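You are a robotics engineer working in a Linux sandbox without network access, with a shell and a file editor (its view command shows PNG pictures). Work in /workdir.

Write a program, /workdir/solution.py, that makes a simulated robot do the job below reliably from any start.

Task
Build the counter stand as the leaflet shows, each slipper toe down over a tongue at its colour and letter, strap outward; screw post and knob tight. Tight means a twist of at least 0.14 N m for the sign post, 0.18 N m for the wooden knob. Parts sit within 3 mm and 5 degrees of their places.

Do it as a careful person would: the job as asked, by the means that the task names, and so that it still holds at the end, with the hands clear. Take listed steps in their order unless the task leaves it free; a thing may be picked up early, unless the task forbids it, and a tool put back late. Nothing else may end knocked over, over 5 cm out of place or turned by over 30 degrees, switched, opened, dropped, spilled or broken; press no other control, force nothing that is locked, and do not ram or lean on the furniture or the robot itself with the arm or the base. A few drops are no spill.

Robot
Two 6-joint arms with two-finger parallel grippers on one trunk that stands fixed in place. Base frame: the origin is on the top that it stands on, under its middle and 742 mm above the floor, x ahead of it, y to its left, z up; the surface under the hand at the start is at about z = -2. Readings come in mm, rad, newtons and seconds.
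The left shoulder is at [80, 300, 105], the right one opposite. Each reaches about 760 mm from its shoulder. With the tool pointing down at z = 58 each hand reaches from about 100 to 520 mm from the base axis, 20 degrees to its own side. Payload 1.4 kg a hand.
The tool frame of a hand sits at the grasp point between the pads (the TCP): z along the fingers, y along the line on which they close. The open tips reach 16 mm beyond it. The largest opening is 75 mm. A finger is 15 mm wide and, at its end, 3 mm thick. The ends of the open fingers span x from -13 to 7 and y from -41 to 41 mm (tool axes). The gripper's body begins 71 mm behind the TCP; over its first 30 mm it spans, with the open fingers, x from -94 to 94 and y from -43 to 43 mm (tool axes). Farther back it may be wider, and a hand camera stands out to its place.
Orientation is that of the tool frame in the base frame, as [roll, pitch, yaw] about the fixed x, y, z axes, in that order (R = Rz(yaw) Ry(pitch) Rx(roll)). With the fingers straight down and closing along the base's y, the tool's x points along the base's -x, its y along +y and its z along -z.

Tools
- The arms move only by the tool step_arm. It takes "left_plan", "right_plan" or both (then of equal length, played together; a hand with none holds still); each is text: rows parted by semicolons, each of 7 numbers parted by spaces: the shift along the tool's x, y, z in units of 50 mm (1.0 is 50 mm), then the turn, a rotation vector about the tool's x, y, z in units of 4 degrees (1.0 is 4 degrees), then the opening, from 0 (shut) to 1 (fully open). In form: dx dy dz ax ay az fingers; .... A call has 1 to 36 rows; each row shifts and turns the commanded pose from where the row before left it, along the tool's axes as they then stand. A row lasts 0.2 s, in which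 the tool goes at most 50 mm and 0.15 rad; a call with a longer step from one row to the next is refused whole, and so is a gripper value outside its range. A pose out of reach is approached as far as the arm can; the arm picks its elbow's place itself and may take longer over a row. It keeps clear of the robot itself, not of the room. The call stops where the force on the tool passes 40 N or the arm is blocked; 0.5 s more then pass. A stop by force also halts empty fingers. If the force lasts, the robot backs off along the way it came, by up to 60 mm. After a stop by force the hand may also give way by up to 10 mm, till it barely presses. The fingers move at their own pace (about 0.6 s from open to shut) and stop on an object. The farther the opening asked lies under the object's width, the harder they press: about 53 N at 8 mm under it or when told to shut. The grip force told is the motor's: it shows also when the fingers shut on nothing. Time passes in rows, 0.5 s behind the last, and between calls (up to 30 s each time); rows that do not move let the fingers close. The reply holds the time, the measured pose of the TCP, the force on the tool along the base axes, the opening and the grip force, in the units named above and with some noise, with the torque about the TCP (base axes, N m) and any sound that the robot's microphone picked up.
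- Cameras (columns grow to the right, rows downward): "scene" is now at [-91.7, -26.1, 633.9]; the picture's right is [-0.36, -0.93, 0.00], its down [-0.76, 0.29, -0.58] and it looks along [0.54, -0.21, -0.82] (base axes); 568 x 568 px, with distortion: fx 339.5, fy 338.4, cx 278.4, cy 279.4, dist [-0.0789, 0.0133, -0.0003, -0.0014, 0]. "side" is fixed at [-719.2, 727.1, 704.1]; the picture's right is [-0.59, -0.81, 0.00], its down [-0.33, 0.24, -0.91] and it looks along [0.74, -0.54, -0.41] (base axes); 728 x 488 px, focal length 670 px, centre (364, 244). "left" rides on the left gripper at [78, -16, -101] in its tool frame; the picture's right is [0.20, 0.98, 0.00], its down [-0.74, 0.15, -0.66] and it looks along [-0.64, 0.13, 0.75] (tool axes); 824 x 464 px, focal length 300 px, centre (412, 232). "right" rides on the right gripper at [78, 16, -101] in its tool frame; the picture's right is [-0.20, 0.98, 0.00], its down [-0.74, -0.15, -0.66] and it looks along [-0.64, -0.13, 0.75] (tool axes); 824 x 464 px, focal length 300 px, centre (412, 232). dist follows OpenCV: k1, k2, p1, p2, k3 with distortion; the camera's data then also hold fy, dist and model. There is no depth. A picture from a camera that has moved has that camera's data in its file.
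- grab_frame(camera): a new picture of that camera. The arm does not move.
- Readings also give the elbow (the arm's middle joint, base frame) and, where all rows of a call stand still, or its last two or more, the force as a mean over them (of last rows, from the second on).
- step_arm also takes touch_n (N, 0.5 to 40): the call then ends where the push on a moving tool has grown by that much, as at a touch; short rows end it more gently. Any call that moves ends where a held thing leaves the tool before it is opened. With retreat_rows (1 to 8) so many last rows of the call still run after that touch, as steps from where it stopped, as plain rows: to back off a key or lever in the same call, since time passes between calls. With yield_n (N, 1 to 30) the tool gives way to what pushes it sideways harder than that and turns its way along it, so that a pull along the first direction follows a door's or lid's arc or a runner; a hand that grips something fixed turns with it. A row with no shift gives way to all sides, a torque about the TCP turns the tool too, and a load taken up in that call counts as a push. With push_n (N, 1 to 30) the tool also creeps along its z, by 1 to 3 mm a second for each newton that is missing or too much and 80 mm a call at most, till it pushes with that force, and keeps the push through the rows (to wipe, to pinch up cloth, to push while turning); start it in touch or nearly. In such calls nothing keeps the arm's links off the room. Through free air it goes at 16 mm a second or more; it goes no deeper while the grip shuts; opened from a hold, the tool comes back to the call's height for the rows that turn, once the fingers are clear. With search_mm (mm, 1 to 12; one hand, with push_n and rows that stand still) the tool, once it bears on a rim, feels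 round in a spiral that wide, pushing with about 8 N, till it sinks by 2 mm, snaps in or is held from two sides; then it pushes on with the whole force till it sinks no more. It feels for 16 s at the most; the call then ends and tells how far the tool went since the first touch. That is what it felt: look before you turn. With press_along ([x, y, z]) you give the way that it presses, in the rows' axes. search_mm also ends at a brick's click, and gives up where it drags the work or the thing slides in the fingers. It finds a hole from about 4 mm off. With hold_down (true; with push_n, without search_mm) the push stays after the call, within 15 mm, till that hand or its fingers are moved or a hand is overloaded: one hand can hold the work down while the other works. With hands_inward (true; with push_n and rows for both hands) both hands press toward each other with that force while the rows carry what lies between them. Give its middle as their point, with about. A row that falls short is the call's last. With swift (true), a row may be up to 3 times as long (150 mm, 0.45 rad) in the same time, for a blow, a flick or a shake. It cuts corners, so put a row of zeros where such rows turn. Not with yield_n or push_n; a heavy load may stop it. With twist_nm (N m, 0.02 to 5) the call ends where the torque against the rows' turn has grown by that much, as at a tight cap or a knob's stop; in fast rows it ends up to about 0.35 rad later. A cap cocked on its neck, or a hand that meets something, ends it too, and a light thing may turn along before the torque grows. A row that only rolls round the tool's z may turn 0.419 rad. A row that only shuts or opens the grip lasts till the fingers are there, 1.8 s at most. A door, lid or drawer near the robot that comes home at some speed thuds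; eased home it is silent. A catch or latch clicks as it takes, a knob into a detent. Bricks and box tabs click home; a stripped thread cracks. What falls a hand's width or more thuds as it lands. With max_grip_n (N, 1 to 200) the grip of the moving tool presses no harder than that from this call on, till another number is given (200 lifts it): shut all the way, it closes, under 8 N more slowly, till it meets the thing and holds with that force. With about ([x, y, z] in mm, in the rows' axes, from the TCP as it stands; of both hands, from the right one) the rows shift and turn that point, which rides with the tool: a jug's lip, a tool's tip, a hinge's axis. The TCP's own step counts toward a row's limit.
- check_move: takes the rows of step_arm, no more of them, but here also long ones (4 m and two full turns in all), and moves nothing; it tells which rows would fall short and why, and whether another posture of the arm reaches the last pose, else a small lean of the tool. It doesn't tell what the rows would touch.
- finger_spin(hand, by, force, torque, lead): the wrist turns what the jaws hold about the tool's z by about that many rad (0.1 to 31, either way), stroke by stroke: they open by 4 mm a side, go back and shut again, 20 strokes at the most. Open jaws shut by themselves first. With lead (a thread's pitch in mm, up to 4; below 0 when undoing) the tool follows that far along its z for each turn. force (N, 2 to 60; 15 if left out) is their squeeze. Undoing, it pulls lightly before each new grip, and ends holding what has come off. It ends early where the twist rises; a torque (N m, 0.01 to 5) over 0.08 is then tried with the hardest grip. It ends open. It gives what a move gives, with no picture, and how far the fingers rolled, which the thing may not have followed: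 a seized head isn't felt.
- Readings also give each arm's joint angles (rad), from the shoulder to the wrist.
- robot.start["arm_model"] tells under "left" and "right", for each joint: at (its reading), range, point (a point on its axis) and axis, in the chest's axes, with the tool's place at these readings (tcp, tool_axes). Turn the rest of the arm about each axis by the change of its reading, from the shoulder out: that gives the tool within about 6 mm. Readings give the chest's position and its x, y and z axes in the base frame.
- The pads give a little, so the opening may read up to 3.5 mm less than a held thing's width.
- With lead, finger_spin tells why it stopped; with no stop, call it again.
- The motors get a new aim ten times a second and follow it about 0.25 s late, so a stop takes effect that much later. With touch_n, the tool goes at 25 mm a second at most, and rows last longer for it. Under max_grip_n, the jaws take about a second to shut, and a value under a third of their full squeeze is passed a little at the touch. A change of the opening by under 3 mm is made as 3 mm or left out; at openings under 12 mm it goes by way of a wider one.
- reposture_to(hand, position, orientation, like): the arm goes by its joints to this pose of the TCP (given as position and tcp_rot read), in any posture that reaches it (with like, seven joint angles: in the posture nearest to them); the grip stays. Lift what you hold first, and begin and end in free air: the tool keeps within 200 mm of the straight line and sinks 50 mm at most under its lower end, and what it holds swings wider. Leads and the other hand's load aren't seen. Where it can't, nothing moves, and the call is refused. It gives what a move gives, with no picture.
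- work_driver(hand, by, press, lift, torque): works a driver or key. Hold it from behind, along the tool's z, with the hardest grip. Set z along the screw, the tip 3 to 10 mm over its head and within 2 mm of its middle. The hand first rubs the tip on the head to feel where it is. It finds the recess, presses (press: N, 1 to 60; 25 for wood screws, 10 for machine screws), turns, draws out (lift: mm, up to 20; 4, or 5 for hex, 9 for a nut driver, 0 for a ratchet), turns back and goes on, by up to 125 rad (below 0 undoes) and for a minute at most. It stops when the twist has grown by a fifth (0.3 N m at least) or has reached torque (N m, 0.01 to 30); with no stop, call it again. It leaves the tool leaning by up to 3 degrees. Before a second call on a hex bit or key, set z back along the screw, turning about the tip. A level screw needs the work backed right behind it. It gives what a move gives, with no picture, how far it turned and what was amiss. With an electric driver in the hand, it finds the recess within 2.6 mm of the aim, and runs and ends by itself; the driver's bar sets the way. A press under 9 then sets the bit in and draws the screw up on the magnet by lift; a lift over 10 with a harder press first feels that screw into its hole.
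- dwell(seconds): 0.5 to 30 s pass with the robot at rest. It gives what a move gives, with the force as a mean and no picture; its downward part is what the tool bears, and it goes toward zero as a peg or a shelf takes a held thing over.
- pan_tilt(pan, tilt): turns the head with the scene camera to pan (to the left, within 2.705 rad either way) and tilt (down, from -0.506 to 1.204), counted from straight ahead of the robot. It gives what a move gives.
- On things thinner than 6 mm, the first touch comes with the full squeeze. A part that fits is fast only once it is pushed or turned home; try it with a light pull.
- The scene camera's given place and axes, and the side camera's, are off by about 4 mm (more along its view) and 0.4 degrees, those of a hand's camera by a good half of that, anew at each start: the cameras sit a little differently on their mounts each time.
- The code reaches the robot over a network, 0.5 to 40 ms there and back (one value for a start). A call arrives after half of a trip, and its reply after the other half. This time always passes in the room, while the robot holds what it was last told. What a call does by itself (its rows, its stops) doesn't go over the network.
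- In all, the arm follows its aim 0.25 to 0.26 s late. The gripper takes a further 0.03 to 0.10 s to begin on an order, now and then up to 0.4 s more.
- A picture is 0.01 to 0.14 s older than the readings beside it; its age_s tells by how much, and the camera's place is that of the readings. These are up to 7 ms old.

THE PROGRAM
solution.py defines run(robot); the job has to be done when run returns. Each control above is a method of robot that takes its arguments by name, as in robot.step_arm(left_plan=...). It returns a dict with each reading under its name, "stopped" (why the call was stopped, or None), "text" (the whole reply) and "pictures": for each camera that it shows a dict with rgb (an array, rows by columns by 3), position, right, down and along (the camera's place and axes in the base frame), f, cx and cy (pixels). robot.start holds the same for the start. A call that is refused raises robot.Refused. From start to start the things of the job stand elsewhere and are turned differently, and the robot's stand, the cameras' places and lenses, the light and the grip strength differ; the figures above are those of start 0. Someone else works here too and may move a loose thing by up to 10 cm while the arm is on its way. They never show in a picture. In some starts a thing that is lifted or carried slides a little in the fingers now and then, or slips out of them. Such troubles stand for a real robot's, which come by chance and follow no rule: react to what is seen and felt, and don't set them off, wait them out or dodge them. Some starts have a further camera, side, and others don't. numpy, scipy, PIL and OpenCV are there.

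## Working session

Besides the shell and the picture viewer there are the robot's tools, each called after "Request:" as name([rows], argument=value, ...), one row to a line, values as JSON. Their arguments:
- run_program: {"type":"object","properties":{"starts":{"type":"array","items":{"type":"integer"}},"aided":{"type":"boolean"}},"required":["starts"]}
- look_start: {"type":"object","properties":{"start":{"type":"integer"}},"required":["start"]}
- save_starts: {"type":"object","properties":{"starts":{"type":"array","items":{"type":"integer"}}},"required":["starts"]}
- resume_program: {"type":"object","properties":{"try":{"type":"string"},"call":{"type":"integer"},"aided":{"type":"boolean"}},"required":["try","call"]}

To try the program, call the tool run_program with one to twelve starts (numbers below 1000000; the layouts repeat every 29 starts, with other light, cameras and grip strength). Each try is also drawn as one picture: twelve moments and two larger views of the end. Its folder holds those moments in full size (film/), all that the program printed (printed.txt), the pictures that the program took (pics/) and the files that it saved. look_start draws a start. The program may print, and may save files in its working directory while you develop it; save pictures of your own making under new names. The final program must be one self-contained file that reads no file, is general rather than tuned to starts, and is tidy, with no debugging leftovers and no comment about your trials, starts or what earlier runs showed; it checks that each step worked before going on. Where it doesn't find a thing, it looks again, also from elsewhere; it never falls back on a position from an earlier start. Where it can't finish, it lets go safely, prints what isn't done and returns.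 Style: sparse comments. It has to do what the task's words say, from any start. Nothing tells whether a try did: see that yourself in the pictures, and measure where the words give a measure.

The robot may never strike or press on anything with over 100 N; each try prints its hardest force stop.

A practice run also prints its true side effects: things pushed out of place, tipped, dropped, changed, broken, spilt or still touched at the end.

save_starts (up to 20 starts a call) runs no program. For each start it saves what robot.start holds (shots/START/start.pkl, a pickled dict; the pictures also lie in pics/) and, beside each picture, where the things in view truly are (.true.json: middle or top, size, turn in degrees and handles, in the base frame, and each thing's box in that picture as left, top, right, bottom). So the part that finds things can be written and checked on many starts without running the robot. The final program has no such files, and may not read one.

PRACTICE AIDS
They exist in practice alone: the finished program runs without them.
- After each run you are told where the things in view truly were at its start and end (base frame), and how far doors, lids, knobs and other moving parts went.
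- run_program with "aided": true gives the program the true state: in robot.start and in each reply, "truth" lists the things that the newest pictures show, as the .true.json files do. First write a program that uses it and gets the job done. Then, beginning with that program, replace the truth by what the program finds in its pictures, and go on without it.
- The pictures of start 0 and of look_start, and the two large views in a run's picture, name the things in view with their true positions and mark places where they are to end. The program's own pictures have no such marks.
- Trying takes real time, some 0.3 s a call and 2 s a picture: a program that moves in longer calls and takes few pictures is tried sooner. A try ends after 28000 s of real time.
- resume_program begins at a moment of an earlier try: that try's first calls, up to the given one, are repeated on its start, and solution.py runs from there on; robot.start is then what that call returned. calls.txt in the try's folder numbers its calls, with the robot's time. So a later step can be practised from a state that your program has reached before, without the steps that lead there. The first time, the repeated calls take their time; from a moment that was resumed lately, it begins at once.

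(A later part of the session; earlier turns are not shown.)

```bash
cd /workdir; ls dev; wc -l dev/*.py | tail -60
```

```text
arm.py
build.sh
carry.py
cp.py
devtools.py
e.py
ed.py
f1.py
f2.py
f3.py
f4.py
f5.py
f6.py
f7.py
f8.py
f9.py
fall.sh
fin.py
fin2.py
fin3.py
final.py
geo.py
job.py
job_nudge.bak
job_regrasp.bak
jog.py
kin.py
lay.py
lg.sh
lib.py
mkcp.py
models.py
mont.py
old
p1.py
p2.py
p3.py
p4.py
parts.py
plan.py
q.py
q2.py
q3.py
s1.py
s2.py
s3.py
s4.py
s5.py
scout.py
see.py
spy.py
st.sh
t10.py
t12.py
t13.py
t14.py
t15.py
t16.py
t17.py
t18.py
t19.py
t20.py
t21.py
t22.py
tboot.py
tjog.py
tlib.py
ttrue.py
vis.py
    95 dev/devtools.py
    17 dev/e.py
     4 dev/ed.py
    47 dev/f1.py
    59 dev/f2.py
     6 dev/f3.py
    14 dev/f4.py
    20 dev/f5.py
    10 dev/f6.py
    20 dev/f7.py
    18 dev/f8.py
    38 dev/f9.py
    10 dev/fin.py
    25 dev/fin2.py
     8 dev/fin3.py
    24 dev/final.py
    98 dev/geo.py
   584 dev/job.py
    14 dev/jog.py
    70 dev/kin.py
    13 dev/lay.py
   103 dev/lib.py
     9 dev/mkcp.py
   126 dev/models.py
    15 dev/mont.py
    27 dev/p1.py
    16 dev/p2.py
    24 dev/p3.py
    31 dev/p4.py
   232 dev/parts.py
   160 dev/plan.py
    16 dev/q.py
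    21 dev/q2.py
    26 dev/q3.py
    23 dev/s1.py
    22 dev/s2.py
    25 dev/s3.py
    25 dev/s4.py
    26 dev/s5.py
   277 dev/scout.py
    98 dev/see.py
    33 dev/spy.py
    28 dev/t10.py
     9 dev/t12.py
     6 dev/t13.py
     9 dev/t14.py
    12 dev/t15.py
    16 dev/t16.py
    43 dev/t17.py
    17 dev/t18.py
    32 dev/t19.py
    28 dev/t20.py
     8 dev/t21.py
    62 dev/t22.py
    39 dev/tboot.py
     1 dev/tjog.py
     6 dev/tlib.py
    10 dev/ttrue.py
   164 dev/vis.py
  4094 total
```

```bash
cd /workdir/dev; cat job.py
```

```text
# The leaflet's steps.

class Job(Carrier):
    def __init__(self, rig):
        super().__init__(rig)
        self.tongues, self.slippers = {}, {}

    def stand(self, k=0, r=0.0, z=0.0, turn=0.0):
        return self.rig.cal.base() @ pose(rz((60 * k + turn) * DEG), polar(60 * k * DEG) * r + z * UP)

    def hover(self, thing, goals, lo, hi, target=None):
        """Hold the thing over one of the goals with both cameras on it; lo and hi bound the part of it that matters."""
        third = (hi[2] - lo[2]) / 3 * UP
        points = np.vstack([corners(lo, hi), corners(lo + third, hi - third)])
        for attempt in range(4):
            goal, way = self.bring(thing, goals)
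            arm, backdrops = thing.hand, len(self.rig.backdrops)
            low = goal.T @ inv(thing.grip)
            q = arm.chain.ik(np.array([shifted(low, goal.rise * UP), low, backed(low, way, 50)]))[0]
            self.travel(arm, q[0])
            self.watch(arm, at(thing.place, points), [thing.name, target and target.name], q)
            if target:
                self.rig.loosen(target, np.multiply(target.play[0], [0.6, 0.6, 0.1, 0.6, 0.4, 0.4]), target.play[1])
            self.check_held(thing, beside=target)
            if attempt < 2 and len(self.rig.backdrops) > backdrops:
                continue
            if self.place_costs(arm, thing, inv(thing.grip)[None], np.array([thing.width]), [goal], 2)[0][0, 0] < 20:
                return goal, way
        raise Trouble("the %s keeps shifting in the fingers" % thing.name)

    def move(self, thing, poses, pace):
        thing.hand.trace([T @ inv(thing.grip) for T in poses], pace)

    def mount(self, thing, T):
        """Measure where a part has come to rest on the stand."""
        thing.T, thing.mounted, thing.lost = T, True, False
        self.rig.loosen(thing, *thing.play)
        if not self.rig.observe(self.rig.arms, thing)[0] and not self.measure(thing, *thing.play):
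            thing.mounted, thing.lost, thing.home = False, True, None
            raise Trouble("the %s did not stay in its place" % thing.name)
        note("MOUNTED", thing.name, untwist(inv(T) @ thing.T) * [1, 1, 1, 57, 57, 57])

    def set_tongue(self, k):
        goals = [self.goal(self.stand(k, SLOT_R, -17, turn), 38) for turn in (90, -90)]
        rack = self.rig.things["rack"]
        if k not in self.tongues or self.tongues[k] in rack.seats:
            self.tongues[k] = min(rack.seats, key=lambda tongue: self.pick_costs(tongue, goals)[0].min())
        if not self.tongues[k].mounted:
            self.insert(self.tongues[k], goals)
        self.rig.free_slots.remove(k)

    def insert(self, tongue, goals):
        for attempt in range(10):
            if attempt % 2 == 0:
                goal, way = self.hover(tongue, goals, [-18, 0, -18], [18, 0, 50])
                arm, tongue.home = tongue.hand, shifted(goal.T, -5 * UP)
            mouth = shifted(goal.T, 17 * UP)
            self.move(tongue, [shifted(mouth, 9 * UP)], 5)
            arm.learn()
            self.check_held(tongue, STEADY)
            self.slot_in(tongue, shifted(goal.T, 17 * UP), attempt)
            note("slot", attempt, offset(tongue, mouth))
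            if offset(tongue, mouth)[2] < -6 and abs(offset(tongue, mouth)[0]) < 4 + attempt / 2:
                self.move(tongue, [shifted(mouth, -22 * UP)], 3)
                if offset(tongue, mouth)[2] < -13:
                    break
            arm.line(shifted(arm.T, (8 - offset(tongue, mouth)[2]) * UP), 4)
            if attempt % 2:
                self.shun(arm.other, tongue)
        else:
            raise Trouble("the %s does not go into its slot" % tongue.name)
        self.release(tongue, way)
        self.mount(tongue, shifted(goal.T, -5 * UP))

    def feel(self, thing, way, sides, attempt, within):
        """Lead the thing by way(side, size), a list of poses with the force to bear at each, as far as there is room."""
        arm = thing.hand
        space = arm.space(hand_balls(arm.gap))

        def fits(stages):
            q, room = arm.chain.ik(np.array([T for T, _ in stages]) @ inv(thing.grip))
            return room.min() > 0 and space.clearance(q, 10).min() > 4

        for size in (1, 0.6, 0.25, 0):
            options = [way(side, size) for side in sides if not size or fits(way(side, size))]
            if options:
                poses, forces = zip(*options[attempt % len(options)])
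                note("feel", size, len(options))
                self.move(thing, [shifted(poses[0], 4 * UP)], 7)
                trim = arm.settle(poses[0] @ inv(thing.grip), within, thing.grip[:3, 3], 4)
                return arm.trace([T @ inv(thing.grip) for T in poses[1:]], 2.2, forces[1:], thing.grip[:3, 3], trim)

    def slot_in(self, tongue, mouth, attempt):
        """Drag one corner across the slot till it drops in, slide it to the slot's end and set the tongue upright."""
        stages = ((-5, -2.3, 4, 8, 10, 0, 0, 0), (-5, -2.3, 0, 8, 10, 0, 0, 0), (-5, -2.3, -1, 8, 10, 0, 0, 1),
                  (-4, 0, -2, 8, 8, 0, 2, 1), (0, 0, -4, 8, 0, 2, 0.5, 1), (0, 0, -5, 0, 0, 1.5, 0, 1.5),
                  (0, 0, -11, 0, 0, 0, 0, 1.5))

        def way(side, size):
            u, v = side
            corner = np.array([18 * u, 2 * v, 0])
            return [(mouth @ pose(ry(tilt * u * size * DEG) @ rx(-lean * v * size * DEG), corner + [x * u, y * v, z])
                     @ pose(p=-corner), mouth[:3, :3] @ np.multiply(force, [u * size, v * size, -1]))
                    for x, y, z, tilt, lean, *force in stages]

        self.feel(tongue, way, ((1, 1), (-1, -1), (1, -1), (-1, 1)), attempt, 2)

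    def set_slipper(self, k):
        if k not in self.slippers:
            colour = PLACES[k][0]
            pair = [t for t in self.rig.things.values() if isinstance(t, Slipper) and t.colour == colour]
            for slipper, side in zip(sorted(pair, key=lambda t: t.rightness), "LR"):
                self.slippers[PLACES.index((colour, side))] = slipper
                slipper.rightness = 99 if side == "R" else -99
                slipper.wear(side)
        if not self.slippers[k].mounted:
            self.hang(self.slippers[k], k)
        for _ in range(3):
            if abs(self.askew(k)) < 5 or not self.straighten(k):
                break

    def hanging(self, k, height, sideways=0.0, outward=0.0):
        """The axes of a slipper over tongue k, at its toe, when it leans toward its little toe and outward."""
        lean = rx(sideways * DEG * (1 if PLACES[k][1] == "R" else -1)) @ ry(outward * DEG)
        return self.stand(k, SLOT_R, height) @ pose(lean @ axes([1, 0, 0], -UP))

    def hang(self, slipper, k):
        tongue = self.tongues[k]
        goals = [self.goal(self.hanging(k, early) @ pose(p=[0, -82, -20]), 114 - early, early / 10)
                 for early in (0, 15, 30, 45, 57)]
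        goal, way = self.hover(slipper, goals, [-25, 20, 10], [25, 125, 25], tongue)
        arm = slipper.hand
        if slipper.width > 30 and arm.gap < 0.8 * slipper.width:
            arm.grip(5.5)

        def over(height, gap, *lean):
            tip = at(tongue.T, [0, 0, 122]) - self.stand(k, SLOT_R, 100)[:3, 3]
            toe = shifted(self.hanging(k, height, *lean), tip * np.clip(height / 70, 0, 1))
            return toe @ pose(p=-at(slipper.strain, [0, 82, gap]))

        slipper.home = self.poised(k)
        for attempt in range(5):
            self.move(slipper, [over(110, 25)], 4)
            arm.learn()
            self.check_held(slipper, STEADY, tongue)
            self.move(slipper, [over(103, 25 + attempt), over(91, 25 + attempt), over(83, 18.5 - attempt), over(58, 19.5)], 2.5)
            note("threading", offset(slipper, over(58, 19.5)), arm.force)
            self.check_held(slipper, STEADY, tongue)
            miss = at(inv(over(58, 19.5)), at(slipper.place, [0, 57, 20])) - [0, 57, 20]
            note("threaded", miss)
            if miss[1] > -8 and abs(miss[2]) < 7:
                break
            arm.line(shifted(arm.T, (50 + miss[1]) * UP), 5)
        else:
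            raise Trouble("the %s does not go over its tongue" % slipper.name)
        self.move(slipper, [over((172 - goal.rise) / 2, 20)], 4)
        self.poise(slipper, k, way, 112 - goal.rise)

    def poised(self, k, height=0.0, share=1.0, sideways=0.0):
        """Balanced on its toe and leaning lightly on the tongue, a slipper does not tip sideways."""
        return self.hanging(k, height, sideways - 0.7, 4.2 * share) @ pose(p=[0, -82, -18.5])

    def poise(self, slipper, k, way, height, sideways=0.0):
        ends = np.array([self.poised(k, height, share, sideways) for share in (1, 0.7, 0.4, 0)])
        costs = price(slipper.hand, slipper, ends @ inv(slipper.grip), np.full(len(ends), slipper.width), 0, 2)[0]
        end = ends[np.argmax(np.r_[np.isfinite(costs[:-1]), True])]
        self.move(slipper, [shifted(end, 4 * UP), end], 3)
        note("lowered", slipper.width, slipper.hand.gap, lie(self, k, slipper.place))
        self.release(slipper, way)
        self.mount(slipper, self.poised(k))
        note("REST", k, lie(self, k, slipper.T), " true", truek(self, k))

    def askew(self, k):
        """How far the slipper has tipped toward its little toe."""
        return at(inv(self.poised(k)) @ self.slippers[k].T, [0, 0, 15])[0] * (1 if PLACES[k][1] == "R" else -1)

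    def straighten(self, k):
        """Take the slipper by its heel and poise it anew; tells whether a hand can get there."""
        slipper, askew = self.slippers[k], self.askew(k)
        heel = (slipper.grasps[:, 1, 3] < -10) & (slipper.costs < 1)
        grasps, widths = slipper.grasps[heel], slipper.widths[heel]
        choice = self.regrasp(slipper, [slipper.T, self.poised(k, 4), self.poised(k, -2)], grasps, widths, 2.0 * (widths < 30))
        if choice:
            arm, g, (way, *_, back) = choice
            note("RETAKE", arm.name, widths[g], askew)
            self.mount(slipper, slipper.T)
            if self.close_on(arm, slipper.T @ grasps[g], way, widths[g], slipper):
                self.attach(slipper, arm, widths[g], slipper.T)
                self.check_held(slipper)
                self.poise(slipper, k, back, -2, -0.5 * np.sign(askew))
        return bool(choice)

    def nudge(self, slipper, turn):
        """Turn the slipper so about its toe by pushing the heel with the tips of the shut fingers."""
        rig, toe, n, best = self.rig, pose(p=[0, 82, 0]), 6000, (np.inf,)
        goal = slipper.T @ toe @ pose(turn) @ inv(toe)
        now, end = at(slipper.T, slipper.heel), at(goal, slipper.heel)
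        side = unit((now - end) * [1, 1, 0])
        W = np.tile(np.eye(4), (4, n, 1, 1))
        W[..., :3, :3] = R = Rot.from_euler("ZYZ", rig.rng.uniform([0, 80, 0], [360, 180, 360], (n, 3)) * DEG).as_matrix()
        fingers, advances = hand_balls(0, 1.5)[len(PALM_BALLS):], np.arange(36, 3, -1.5)
        tool = end + rig.rng.uniform(12, 19, (n, 1)) * UP - R @ [-2, 0, 11]
        P = (fingers[:, :3] @ np.swapaxes(R, 1, 2) + tool[:, None])[:, None] + np.outer(advances, side)[:, None]
        touching = np.min([solid_distance(s, P) - fingers[:, 3] for s in slipper.solids(goal)[:2]], 0).min(2) < 0
        first = touching.argmax(1)
        for S, shift in zip(W, (now - end + 4 * side + 22 * UP, now - end + 4 * side, 0, 12 * side + 22 * UP)):
            S[:, :3, 3] = tool + np.outer(advances[first], side) + shift
        for arm in rig.arms:
            q, room = arm.chain.ik(W)
            i = np.flatnonzero((room.min(0) > 0.03) & (first > 0))
            if len(i):
                clear = arm.space(hand_balls(0, 14), alone=True).clearance(q[:, i].reshape(-1, 6), 25).reshape(4, -1)
                clear[2] = arm.space(hand_balls(0, 14), [slipper.name], True).clearance(q[2, i], 25)
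                cost = (10 / np.maximum(clear - 5, 1)).sum(0) + 0.2 / (room.min(0)[i] + 0.03) + R[i, 2, 2]
                cost[clear.min(0) <= 8] = np.inf
                best = min(best, (cost.min(), i[cost.argmin()], arm), key=lambda option: option[0])
        if np.isinf(best[0]):
            return False
        W, arm = W[:, best[1]], best[2]
        note("NUDGE", slipper.name, arm.name, best[0], W[0, :3, 2], now - end)
        self.set_jaws(arm, 0)
        with suppress(Blocked):
            self.travel(arm, arm.chain.ik(W[0])[0])
            rig.sight_base(arm.look())
            arm.trace(W[:3], 3)
            arm.trace([shifted(W[2], 9 * side), W[3]], 2.5)
            slipper.T = goal
            self.withdraw(arm)
            return True

    def find_lean(self, k):
        slipper = self.slippers[k]
        for view in self.views_of(slipper, 3, 170):
            fits = [self.rig.fit(slipper, view, self.poised(k, -2, *lean), variance(*slipper.play), 8)
                    for lean in ((1.5, -8), (1.5, 0), (1.5, 10), (-1, 0), (-3, 0))]
            fit = max(fits, key=lambda fit: fit.met)
            note("lean?", k, fit.met, fit.share, lie(self, k, fit.T), " true", truek(self, k))
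            if fit.met > 60 and fit.share > 0.75:
                slipper.T = fit.T
                return
        self.mount(slipper, slipper.T)

    def put_right(self, k):
        """A push to the side stops short of the middle, since the tongue goes along with the slipper."""
        slipper, askew = self.slippers[k], self.askew(k)
        if slipper.T[2, 2] > 4 * DEG:
            turn = rx(-slipper.T[2, 2] - 3 * DEG)
        elif abs(askew) > 7.5:
            turn = rz((np.clip(askew, -3, 4) - askew) / 82 * (1 if slipper.foot == "R" else -1))
        else:
            return False
        return self.straighten(k) or self.nudge(slipper, turn)

    def straighten_all(self):
        """Work on the post jogs the base, and a slipper that tips sideways tilts its tongue in the slot."""
        places = range(6)
        for k in places:
            if not self.slippers[k].mounted:
                self.hang(self.slippers[k], k)
        for _ in range(3):
            for k in places:
                self.find_lean(k)
            moved = [k for k in range(6) if self.put_right(k)]
            places = sorted({(k + step) % 6 for k in moved for step in (-1, 0, 1)})

    def regrasp(self, thing, stages, grasps, widths, costs):
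        """Bring up the hand best suited to lead a mounted thing through the stages; gives it, its grasp and its ways."""
        prices = np.array([[price(arm, thing, T @ grasps, widths, 0) for T in stages] for arm in self.rig.arms])
        total = prices[:, :, 0].sum(1) + costs
        for _ in range(4):
            k, g = np.unravel_index(total.argmin(), total.shape)
            if np.isinf(total[k, g]):
                break
            arm, ways = self.rig.arms[k], prices[k, :, 1, g]
            self.set_jaws(arm, opening(widths[g]))
            with suppress(Blocked):
                self.approach(arm, stages[0] @ grasps[g], ways[0])
                return arm, g, ways
            total[k] += 3 * (np.abs(grasps - grasps[g]).max((1, 2)) < 0.4)
            for arm in self.rig.arms:
                self.get_clear(arm)
        return None

    def seat(self, thing, goal, top, depth, target=None):
        """Tip the hole in the thing's underside onto the pin that ends top above the goal, then set the thing upright."""
        stages = ((1.5, 3, 8, 0, 0), (1.5, -1, 8, 0, 0), (1.5, -2, 8, 0, 0.5), (0, -2, 8, 1.3, 0.5), (0, -3, 0, 0.6, 1),
                  (0, -6, 0, 0, 0.5))

        def way(side, size):
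            aside = 0.75 * np.sqrt(max(attempt - 1, 0)) * polar(2.4 * attempt)
            if not target:
                # The foot of a long part is least sure along the way that it can swing between the pads.
                along = unit(cross(thing.hand.T[:3, 1], UP))
                aside, size = aside + 1.4 * (aside @ along) * along, 0.35 * size
            tip, D = shifted(goal.T, top * UP + aside), rz(side * DEG)
            return [(tip @ pose(D @ ry(tilt * size * DEG) @ D.T, D @ [x * size, 0, z]),
                     tip[:3, :3] @ D @ [-pull * size, 0, -push]) for x, z, tilt, pull, push in stages]

        for attempt in range(12):
            self.move(thing, [shifted(goal.T, (top + 8) * UP)], 4)
            thing.hand.learn()
            self.check_held(thing, STEADY, target)
            self.feel(thing, way, (0, 180, 90, 270), attempt, 0.8)
            note("seat", attempt, offset(thing, goal.T) - top * UP, thing.hand.force)
            if offset(thing, goal.T)[2] < top - depth + 0.5:
                self.check_held(thing, STEADY, target)
                note("seated?", offset(thing, goal.T) - top * UP)
                if offset(thing, goal.T)[2] < top - depth and np.hypot(*offset(thing, goal.T)[:2]) < 1.2 * depth:
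                    return
        self.shun(thing.hand.other, thing)
        raise Trouble("the %s does not go onto its pin" % thing.name)

    def arc(self, arm, thing, A, G, gap, widest=True):
        """The widest or the nearest range of turns about the axis of A through which the arm can carry the grasp G."""
        angles = np.arange(-360, 361, 6) * DEG
        turns = np.tile(np.eye(4), (len(angles), 1, 1))
        turns[:, :3, :3] = spin(2, angles)
        q, room = arm.chain.ik(A @ turns @ G)
        ok = room > (0.12 if widest else 0.03)
        if ok.any():
            ok[ok] = arm.space(hand_balls(gap, 9), [thing.name], True).clearance(q[ok], 14) > (12 if widest else 9)
        runs, count = ndimage.label(ok)
        spans = [angles[runs == k + 1] for k in range(count)]
        span = max(spans, key=lambda a: len(a) if widest else -np.abs(a).min(), default=[0.0])
        return span[-1], span[0]

    def swing(self, arm, A, G, to, pace=0.135, **options):
        """Carry the grasp round the axis of A to that angle; tells why it stopped, and the angle reached."""
        def angle():
            return arm.turned + wrap(heading((inv(A) @ arm.T @ inv(G))[:3, 0]) - arm.turned)

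        start = angle()
        shares = eased(abs(to - start), pace, 5 if options else 2)
        stop = arm.through([A @ pose(rz(start + (to - start) * s)) @ G for s in shares], **options)
        arm.turned = (start + to) / 2
        arm.turned = angle()
        return stop, arm.turned

    def make_room(self, arm, A, G, hi, lo):
        self.give_way(arm, arm.chain.ik(np.array([A @ pose(rz(a)) @ G for a in np.linspace(hi, lo, 12)]))[0], 30)

    def goals(self, thing):
        if isinstance(thing, Sign):
            return [self.goal(self.stand(z=192, turn=a), 76, 0 if a % 180 == 0 else 1.5) for a in range(0, 360, 30)]
        z = 6 if isinstance(thing, Post) else 248
        return [self.goal(self.stand(z=z, turn=a), 22, twist=70 * DEG) for a in range(0, 360, 15)]

    def start_thread(self, thing, depth, target=None):
        """Set the thing on its threaded pin, which enters it by depth, and turn it till it holds."""
        low, high = (-110, 28) if target else (-10, 110)
        goal, way = self.hover(thing, self.goals(thing), [-13, -13, low], [13, 13, high], target)
        arm = thing.hand
        for _ in range(4):
            self.seat(thing, goal, depth, 0.55 * depth, target)
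            A, G = shifted(goal.T, -2 * UP), inv(thing.grip)
            lo = max(self.arc(arm, thing, shifted(goal.T, z * UP), G, thing.width + 12, False)[1] for z in (0, 8))
            lo = min(lo, -24 * DEG)
            self.make_room(arm, A, G, 0, lo)
            arm.turned, thing.mounted = 0, True
            self.swing(arm, A, G, lo, 0.1)
            before = offset(thing, goal.T)[2]
            note("swung")
            arm.line(shifted(arm.T, 6.5 * UP), 2)
            thing.mounted = offset(thing, goal.T)[2] - before < 3
            note("thread", lo / DEG, before, offset(thing, goal.T)[2] - before, arm.force)
            if thing.mounted:
                arm.anchor()
                arm.let_go()
                arm.jaws(thing.width + 18)
                thing.T = shifted(goal.T, -0.5 * UP)
                self.rig.cal.shake_base(1)
                self.swing(arm, goal.T, G, 0)
                return self.withdraw(arm, way)
            self.swing(arm, shifted(goal.T, (depth + 4) * UP), G, 0, 0.1)
        raise Trouble("the thread of the %s does not catch" % thing.name)

    def wrench(self, thing, A, height):
        """The arm and grasp with the longest stroke round the thing, that stroke, and the angle and way to come in at.
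        A deep grasp is preferred, since it bears more torque."""
        options, width = [], thing.widths[0]
        for arm, depth, (G, _, _) in product(self.rig.arms, (9, 4), fan([0, 0, height], [0, 1, 0], -UP, thing.swings, width)):
            G = G @ pose(p=depth * UP)
            hi, lo = self.arc(arm, thing, A, G, width + 18)
            angles = np.linspace(hi, lo, 9)
            cost, ways = price(arm, thing, np.array([A @ pose(rz(a)) @ G for a in angles]), np.full(9, width + 8), 0)
            k = cost.argmin()
            options.append((cost[k] / 20 + (lo - hi) * (0.55 + depth / 20), arm, G, hi, lo, angles[k], ways[k]))
        best = min(options, key=lambda option: option[0])
        if best[0] > -20 * DEG:
            raise Trouble("no room to turn the %s" % thing.name)
        return best[1:]

    def screw(self, thing, home, height, torque):
        """Run the thing down in quick strokes, tighten it slowly, and try whether it then stands the torque."""
        rig, gap = self.rig, thing.widths[0] + 18
        start = at(inv(self.stand()), thing.T[:3, 3])[2]
        arm, G, hi, lo, entry, way = self.wrench(thing, self.stand(z=home + 1), height)
        note("SCREW", arm.name, G[:3, 2], G[2, 0], hi / DEG, lo / DEG, entry / DEG, start)
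        A = self.stand(z=start)
        self.make_room(arm, A, G, hi, lo)
        self.set_jaws(arm, gap)
        arm.turned = entry
        self.approach(arm, A @ pose(rz(entry)) @ G, way)
        rig.loosen(thing, *thing.play)
        rig.observe([arm], thing)
        arm.line(self.stand(z=start) @ pose(rz(entry)) @ G, 10)

        def stroke(length, pace, limit):
            self.swing(arm, A, G, hi)
            arm.learn()
            arm.grip(200, 2)
            if abs(arm.gap - thing.widths[0]) > 6:
                raise Trouble("the fingers miss the %s" % thing.name)
            stop, reached = self.swing(arm, A, G, max(hi - length, lo), pace, twist_nm=limit)
            note("stroke", turns, limit, stop and stop[:17], (hi - reached) / DEG, arm.gap, arm.torque, arm.force)
            arm.jaws(gap)
            return "torque" in (stop or ""), hi - reached

        turns, tight = 0.0, False
        while not tight and turns < 10:
            A = self.stand(z=max(home, start - 1.25 * turns))
            stopped, angle = stroke(np.pi, 0.135, torque + 0.03)
            turns += max(angle, 1) / (2 * np.pi)
            if stopped:
                for limit in (torque + 0.14, torque + 0.14, torque + 0.05):
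                    stopped, angle = stroke(30 * DEG, 0.03, limit)
                tight = stopped and angle < 12 * DEG
        self.swing(arm, A, G, entry)
        self.withdraw(arm, way)
        rig.cal.shake_base(2)
        self.mount(thing, self.stand(z=home))
        if not tight or at(inv(self.stand()), thing.T[:3, 3])[2] > home + 2.5:
            raise Trouble("the %s does not get tight" % thing.name)

    def thread_sign(self, sign, post):
        goal, way = self.hover(sign, self.goals(sign), [-40, -10, -110], [40, 10, 50], post)
        sign.home = shifted(goal.T, -2 * UP)
        self.seat(sign, goal, 59, 3.5, post)
        for _ in range(8):
            z = offset(sign, goal.T)[2]
            note("sign down", offset(sign, goal.T), sign.hand.force)
            if z < 2:
                break
            rocking = [goal.T @ pose(rot(polar(a) * 1.5 * DEG * (a < 6)), max(z - 3.5 * a, -2) * UP)
                       for a in np.arange(1, 5) * np.pi / 2]
            self.move(sign, rocking, 3)
        self.release(sign, way)
        self.mount(sign, shifted(goal.T, -2 * UP))

    def skew(self, sign):
        return wrap(2 * heading((inv(self.stand()) @ sign.T)[:3, 0])) / 2

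    def align_sign(self, sign, short=DEG):
        """Turn the sign to a little short of its place, since tightening the knob takes it along."""
        rig, slack = self.rig, 0.0
        for allowed in np.linspace(1.5, 3.2, 7) * DEG:
            off = self.skew(sign) - short
            note("sign off", off / DEG, slack / DEG)
            if abs(off) < allowed:
                return
            off += np.sign(off) * slack
            for share in (1, 0.5, 0.25):
                stages = [sign.T @ pose(rz(-off * share * s)) for s in (0, 0.5, 1)]
                choice = self.regrasp(sign, stages, sign.grasps, sign.widths, np.where(sign.widths > 30, np.inf, sign.costs))
                if choice:
                    break
            else:
                break
            arm, g, (way, _, back) = choice
            rig.observe([arm], sign)
            A, G = sign.T, sign.grasps[g]
            if self.close_on(arm, A @ G, way, 20, sign):
                arm.turned = 0
                sign.T = A @ pose(rz(self.swing(arm, A, G, -off * share, 0.06)[1]))
                arm.jaws(opening(20))
                self.withdraw(arm, back)
            self.mount(sign, sign.T)
            slack = np.clip(abs(off * share) - apart(A, sign.T)[1], 0, 6 * DEG)
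        raise Trouble("the sign is not square to its place")

    def move_aside(self, thing):
        for _ in range(4):
            if thing.hand:
                self.put_down(thing, self.goals(thing))
            self.make_sure(thing)
            if self.prospect(thing, thing.T, [thing.costs] * 2) < MAKESHIFT + 5:
                return
            self.take(thing, self.goals(thing))

    def clear_way(self):
        """Move the sign and the knob now if the slippers on the stand would keep the hands from them."""
        for thing in (self.rig.things[name] for name in ("sign", "knob")):
            self.attempt(self.move_aside, (thing,))
            if thing.hand:
                self.put_down(thing)

    def set_post(self):
        post = self.rig.things["post"]
        if not post.mounted:
            self.start_thread(post, 6)
        self.screw(post, 0, 174, 0.14)

    def set_sign(self):
        sign = self.rig.things["sign"]
        if not sign.mounted:
            self.thread_sign(sign, self.rig.things["post"])
        self.align_sign(sign)

    def set_knob(self):
        knob, sign = self.rig.things["knob"], self.rig.things["sign"]
        if not knob.mounted:
            self.start_thread(knob, 3, sign)
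        for attempt in range(3):
            if attempt:
                self.align_sign(sign, np.clip(-0.6 * self.skew(sign), 0, 3 * DEG))
            self.screw(knob, 240, 21, 0.18)
            self.mount(sign, sign.T)
            if abs(self.skew(sign)) < (3.2 + 0.5 * attempt) * DEG:
                return
        raise Trouble("the sign turns with the knob")

    def steps(self):
        yield "looking over the table", self.survey, ()
        for k in sorted(range(6), key=lambda k: -self.stand(k, SLOT_R)[0, 3]):
            yield "the tongue at %s %s" % PLACES[k], self.set_tongue, (k,)
        yield "making room round the stand", self.clear_way, ()
        for k in sorted(range(6), key=lambda k: ((k // 2 + 1) % 3, -self.stand(k, SLOT_R)[0, 3])):
            yield "the slipper at %s %s" % PLACES[k], self.set_slipper, (k,)
        yield "the post", self.set_post, ()
        yield "the sign", self.set_sign, ()
        yield "the knob", self.set_knob, ()
        yield "setting the slippers straight", self.straighten_all, ()

    def recover(self):
        """Free the hands, and see where a part that has left them has got to."""
        for arm in self.rig.arms:
            if arm.held and arm.held.mounted:
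                arm.let_go()
            self.get_clear(arm)
        for thing in self.loose():
            if thing.lost and thing.source is not None:
                last, source, thing.source = thing.T, thing.source, None
                if thing.home is not None and np.hypot(*(last - thing.home)[:2, 3]) < 15:
                    with suppress(Trouble):
                        self.mount(thing, thing.home)
                elif np.hypot(*(last - source)[:2, 3]) < 15 and not thing.fallen:
                    thing.T, thing.lost = source, False
                    thing.lost = not self.measure(thing, [2, 2, 1, 1.5, 1.5, 3])
                if thing.lost:
                    below = [*at(last, thing.middle)[:2], self.level(thing, last[:3, 3]) + 20]
                    thing.T, thing.fallen = pose(thing.rests[-1][:3, :3], below) @ pose(p=-thing.middle), True

    def attempt(self, step, arguments):
        for k in range(6):
            try:
                if k:
                    self.recover()
                for arm in self.rig.arms:
                    if k in (2, 4) and arm.held:
                        self.put_down(arm.held)
                return step(*arguments)
            except (Trouble, self.rig.robot.Refused) as trouble:
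                note("TROUBLE", trouble)
                reason = str(trouble)
        return reason

    def clear_hands(self):
        with suppress(Trouble, self.rig.robot.Refused):
            self.recover()
        for arm in sorted(self.rig.arms, key=lambda arm: not arm.held):
            with suppress(Trouble, self.rig.robot.Refused):
                if arm.held:
                    self.put_down(arm.held)
                arm.park()


def run(robot):
    job, reason = Job(Rig(robot)), None
    for name, step, arguments in job.steps():
        reason = reason or job.attempt(step, arguments)
        if reason:
            print("Not done:", name)
    job.clear_hands()
    print("Stopped: " + reason if reason else "The stand is built.")
```

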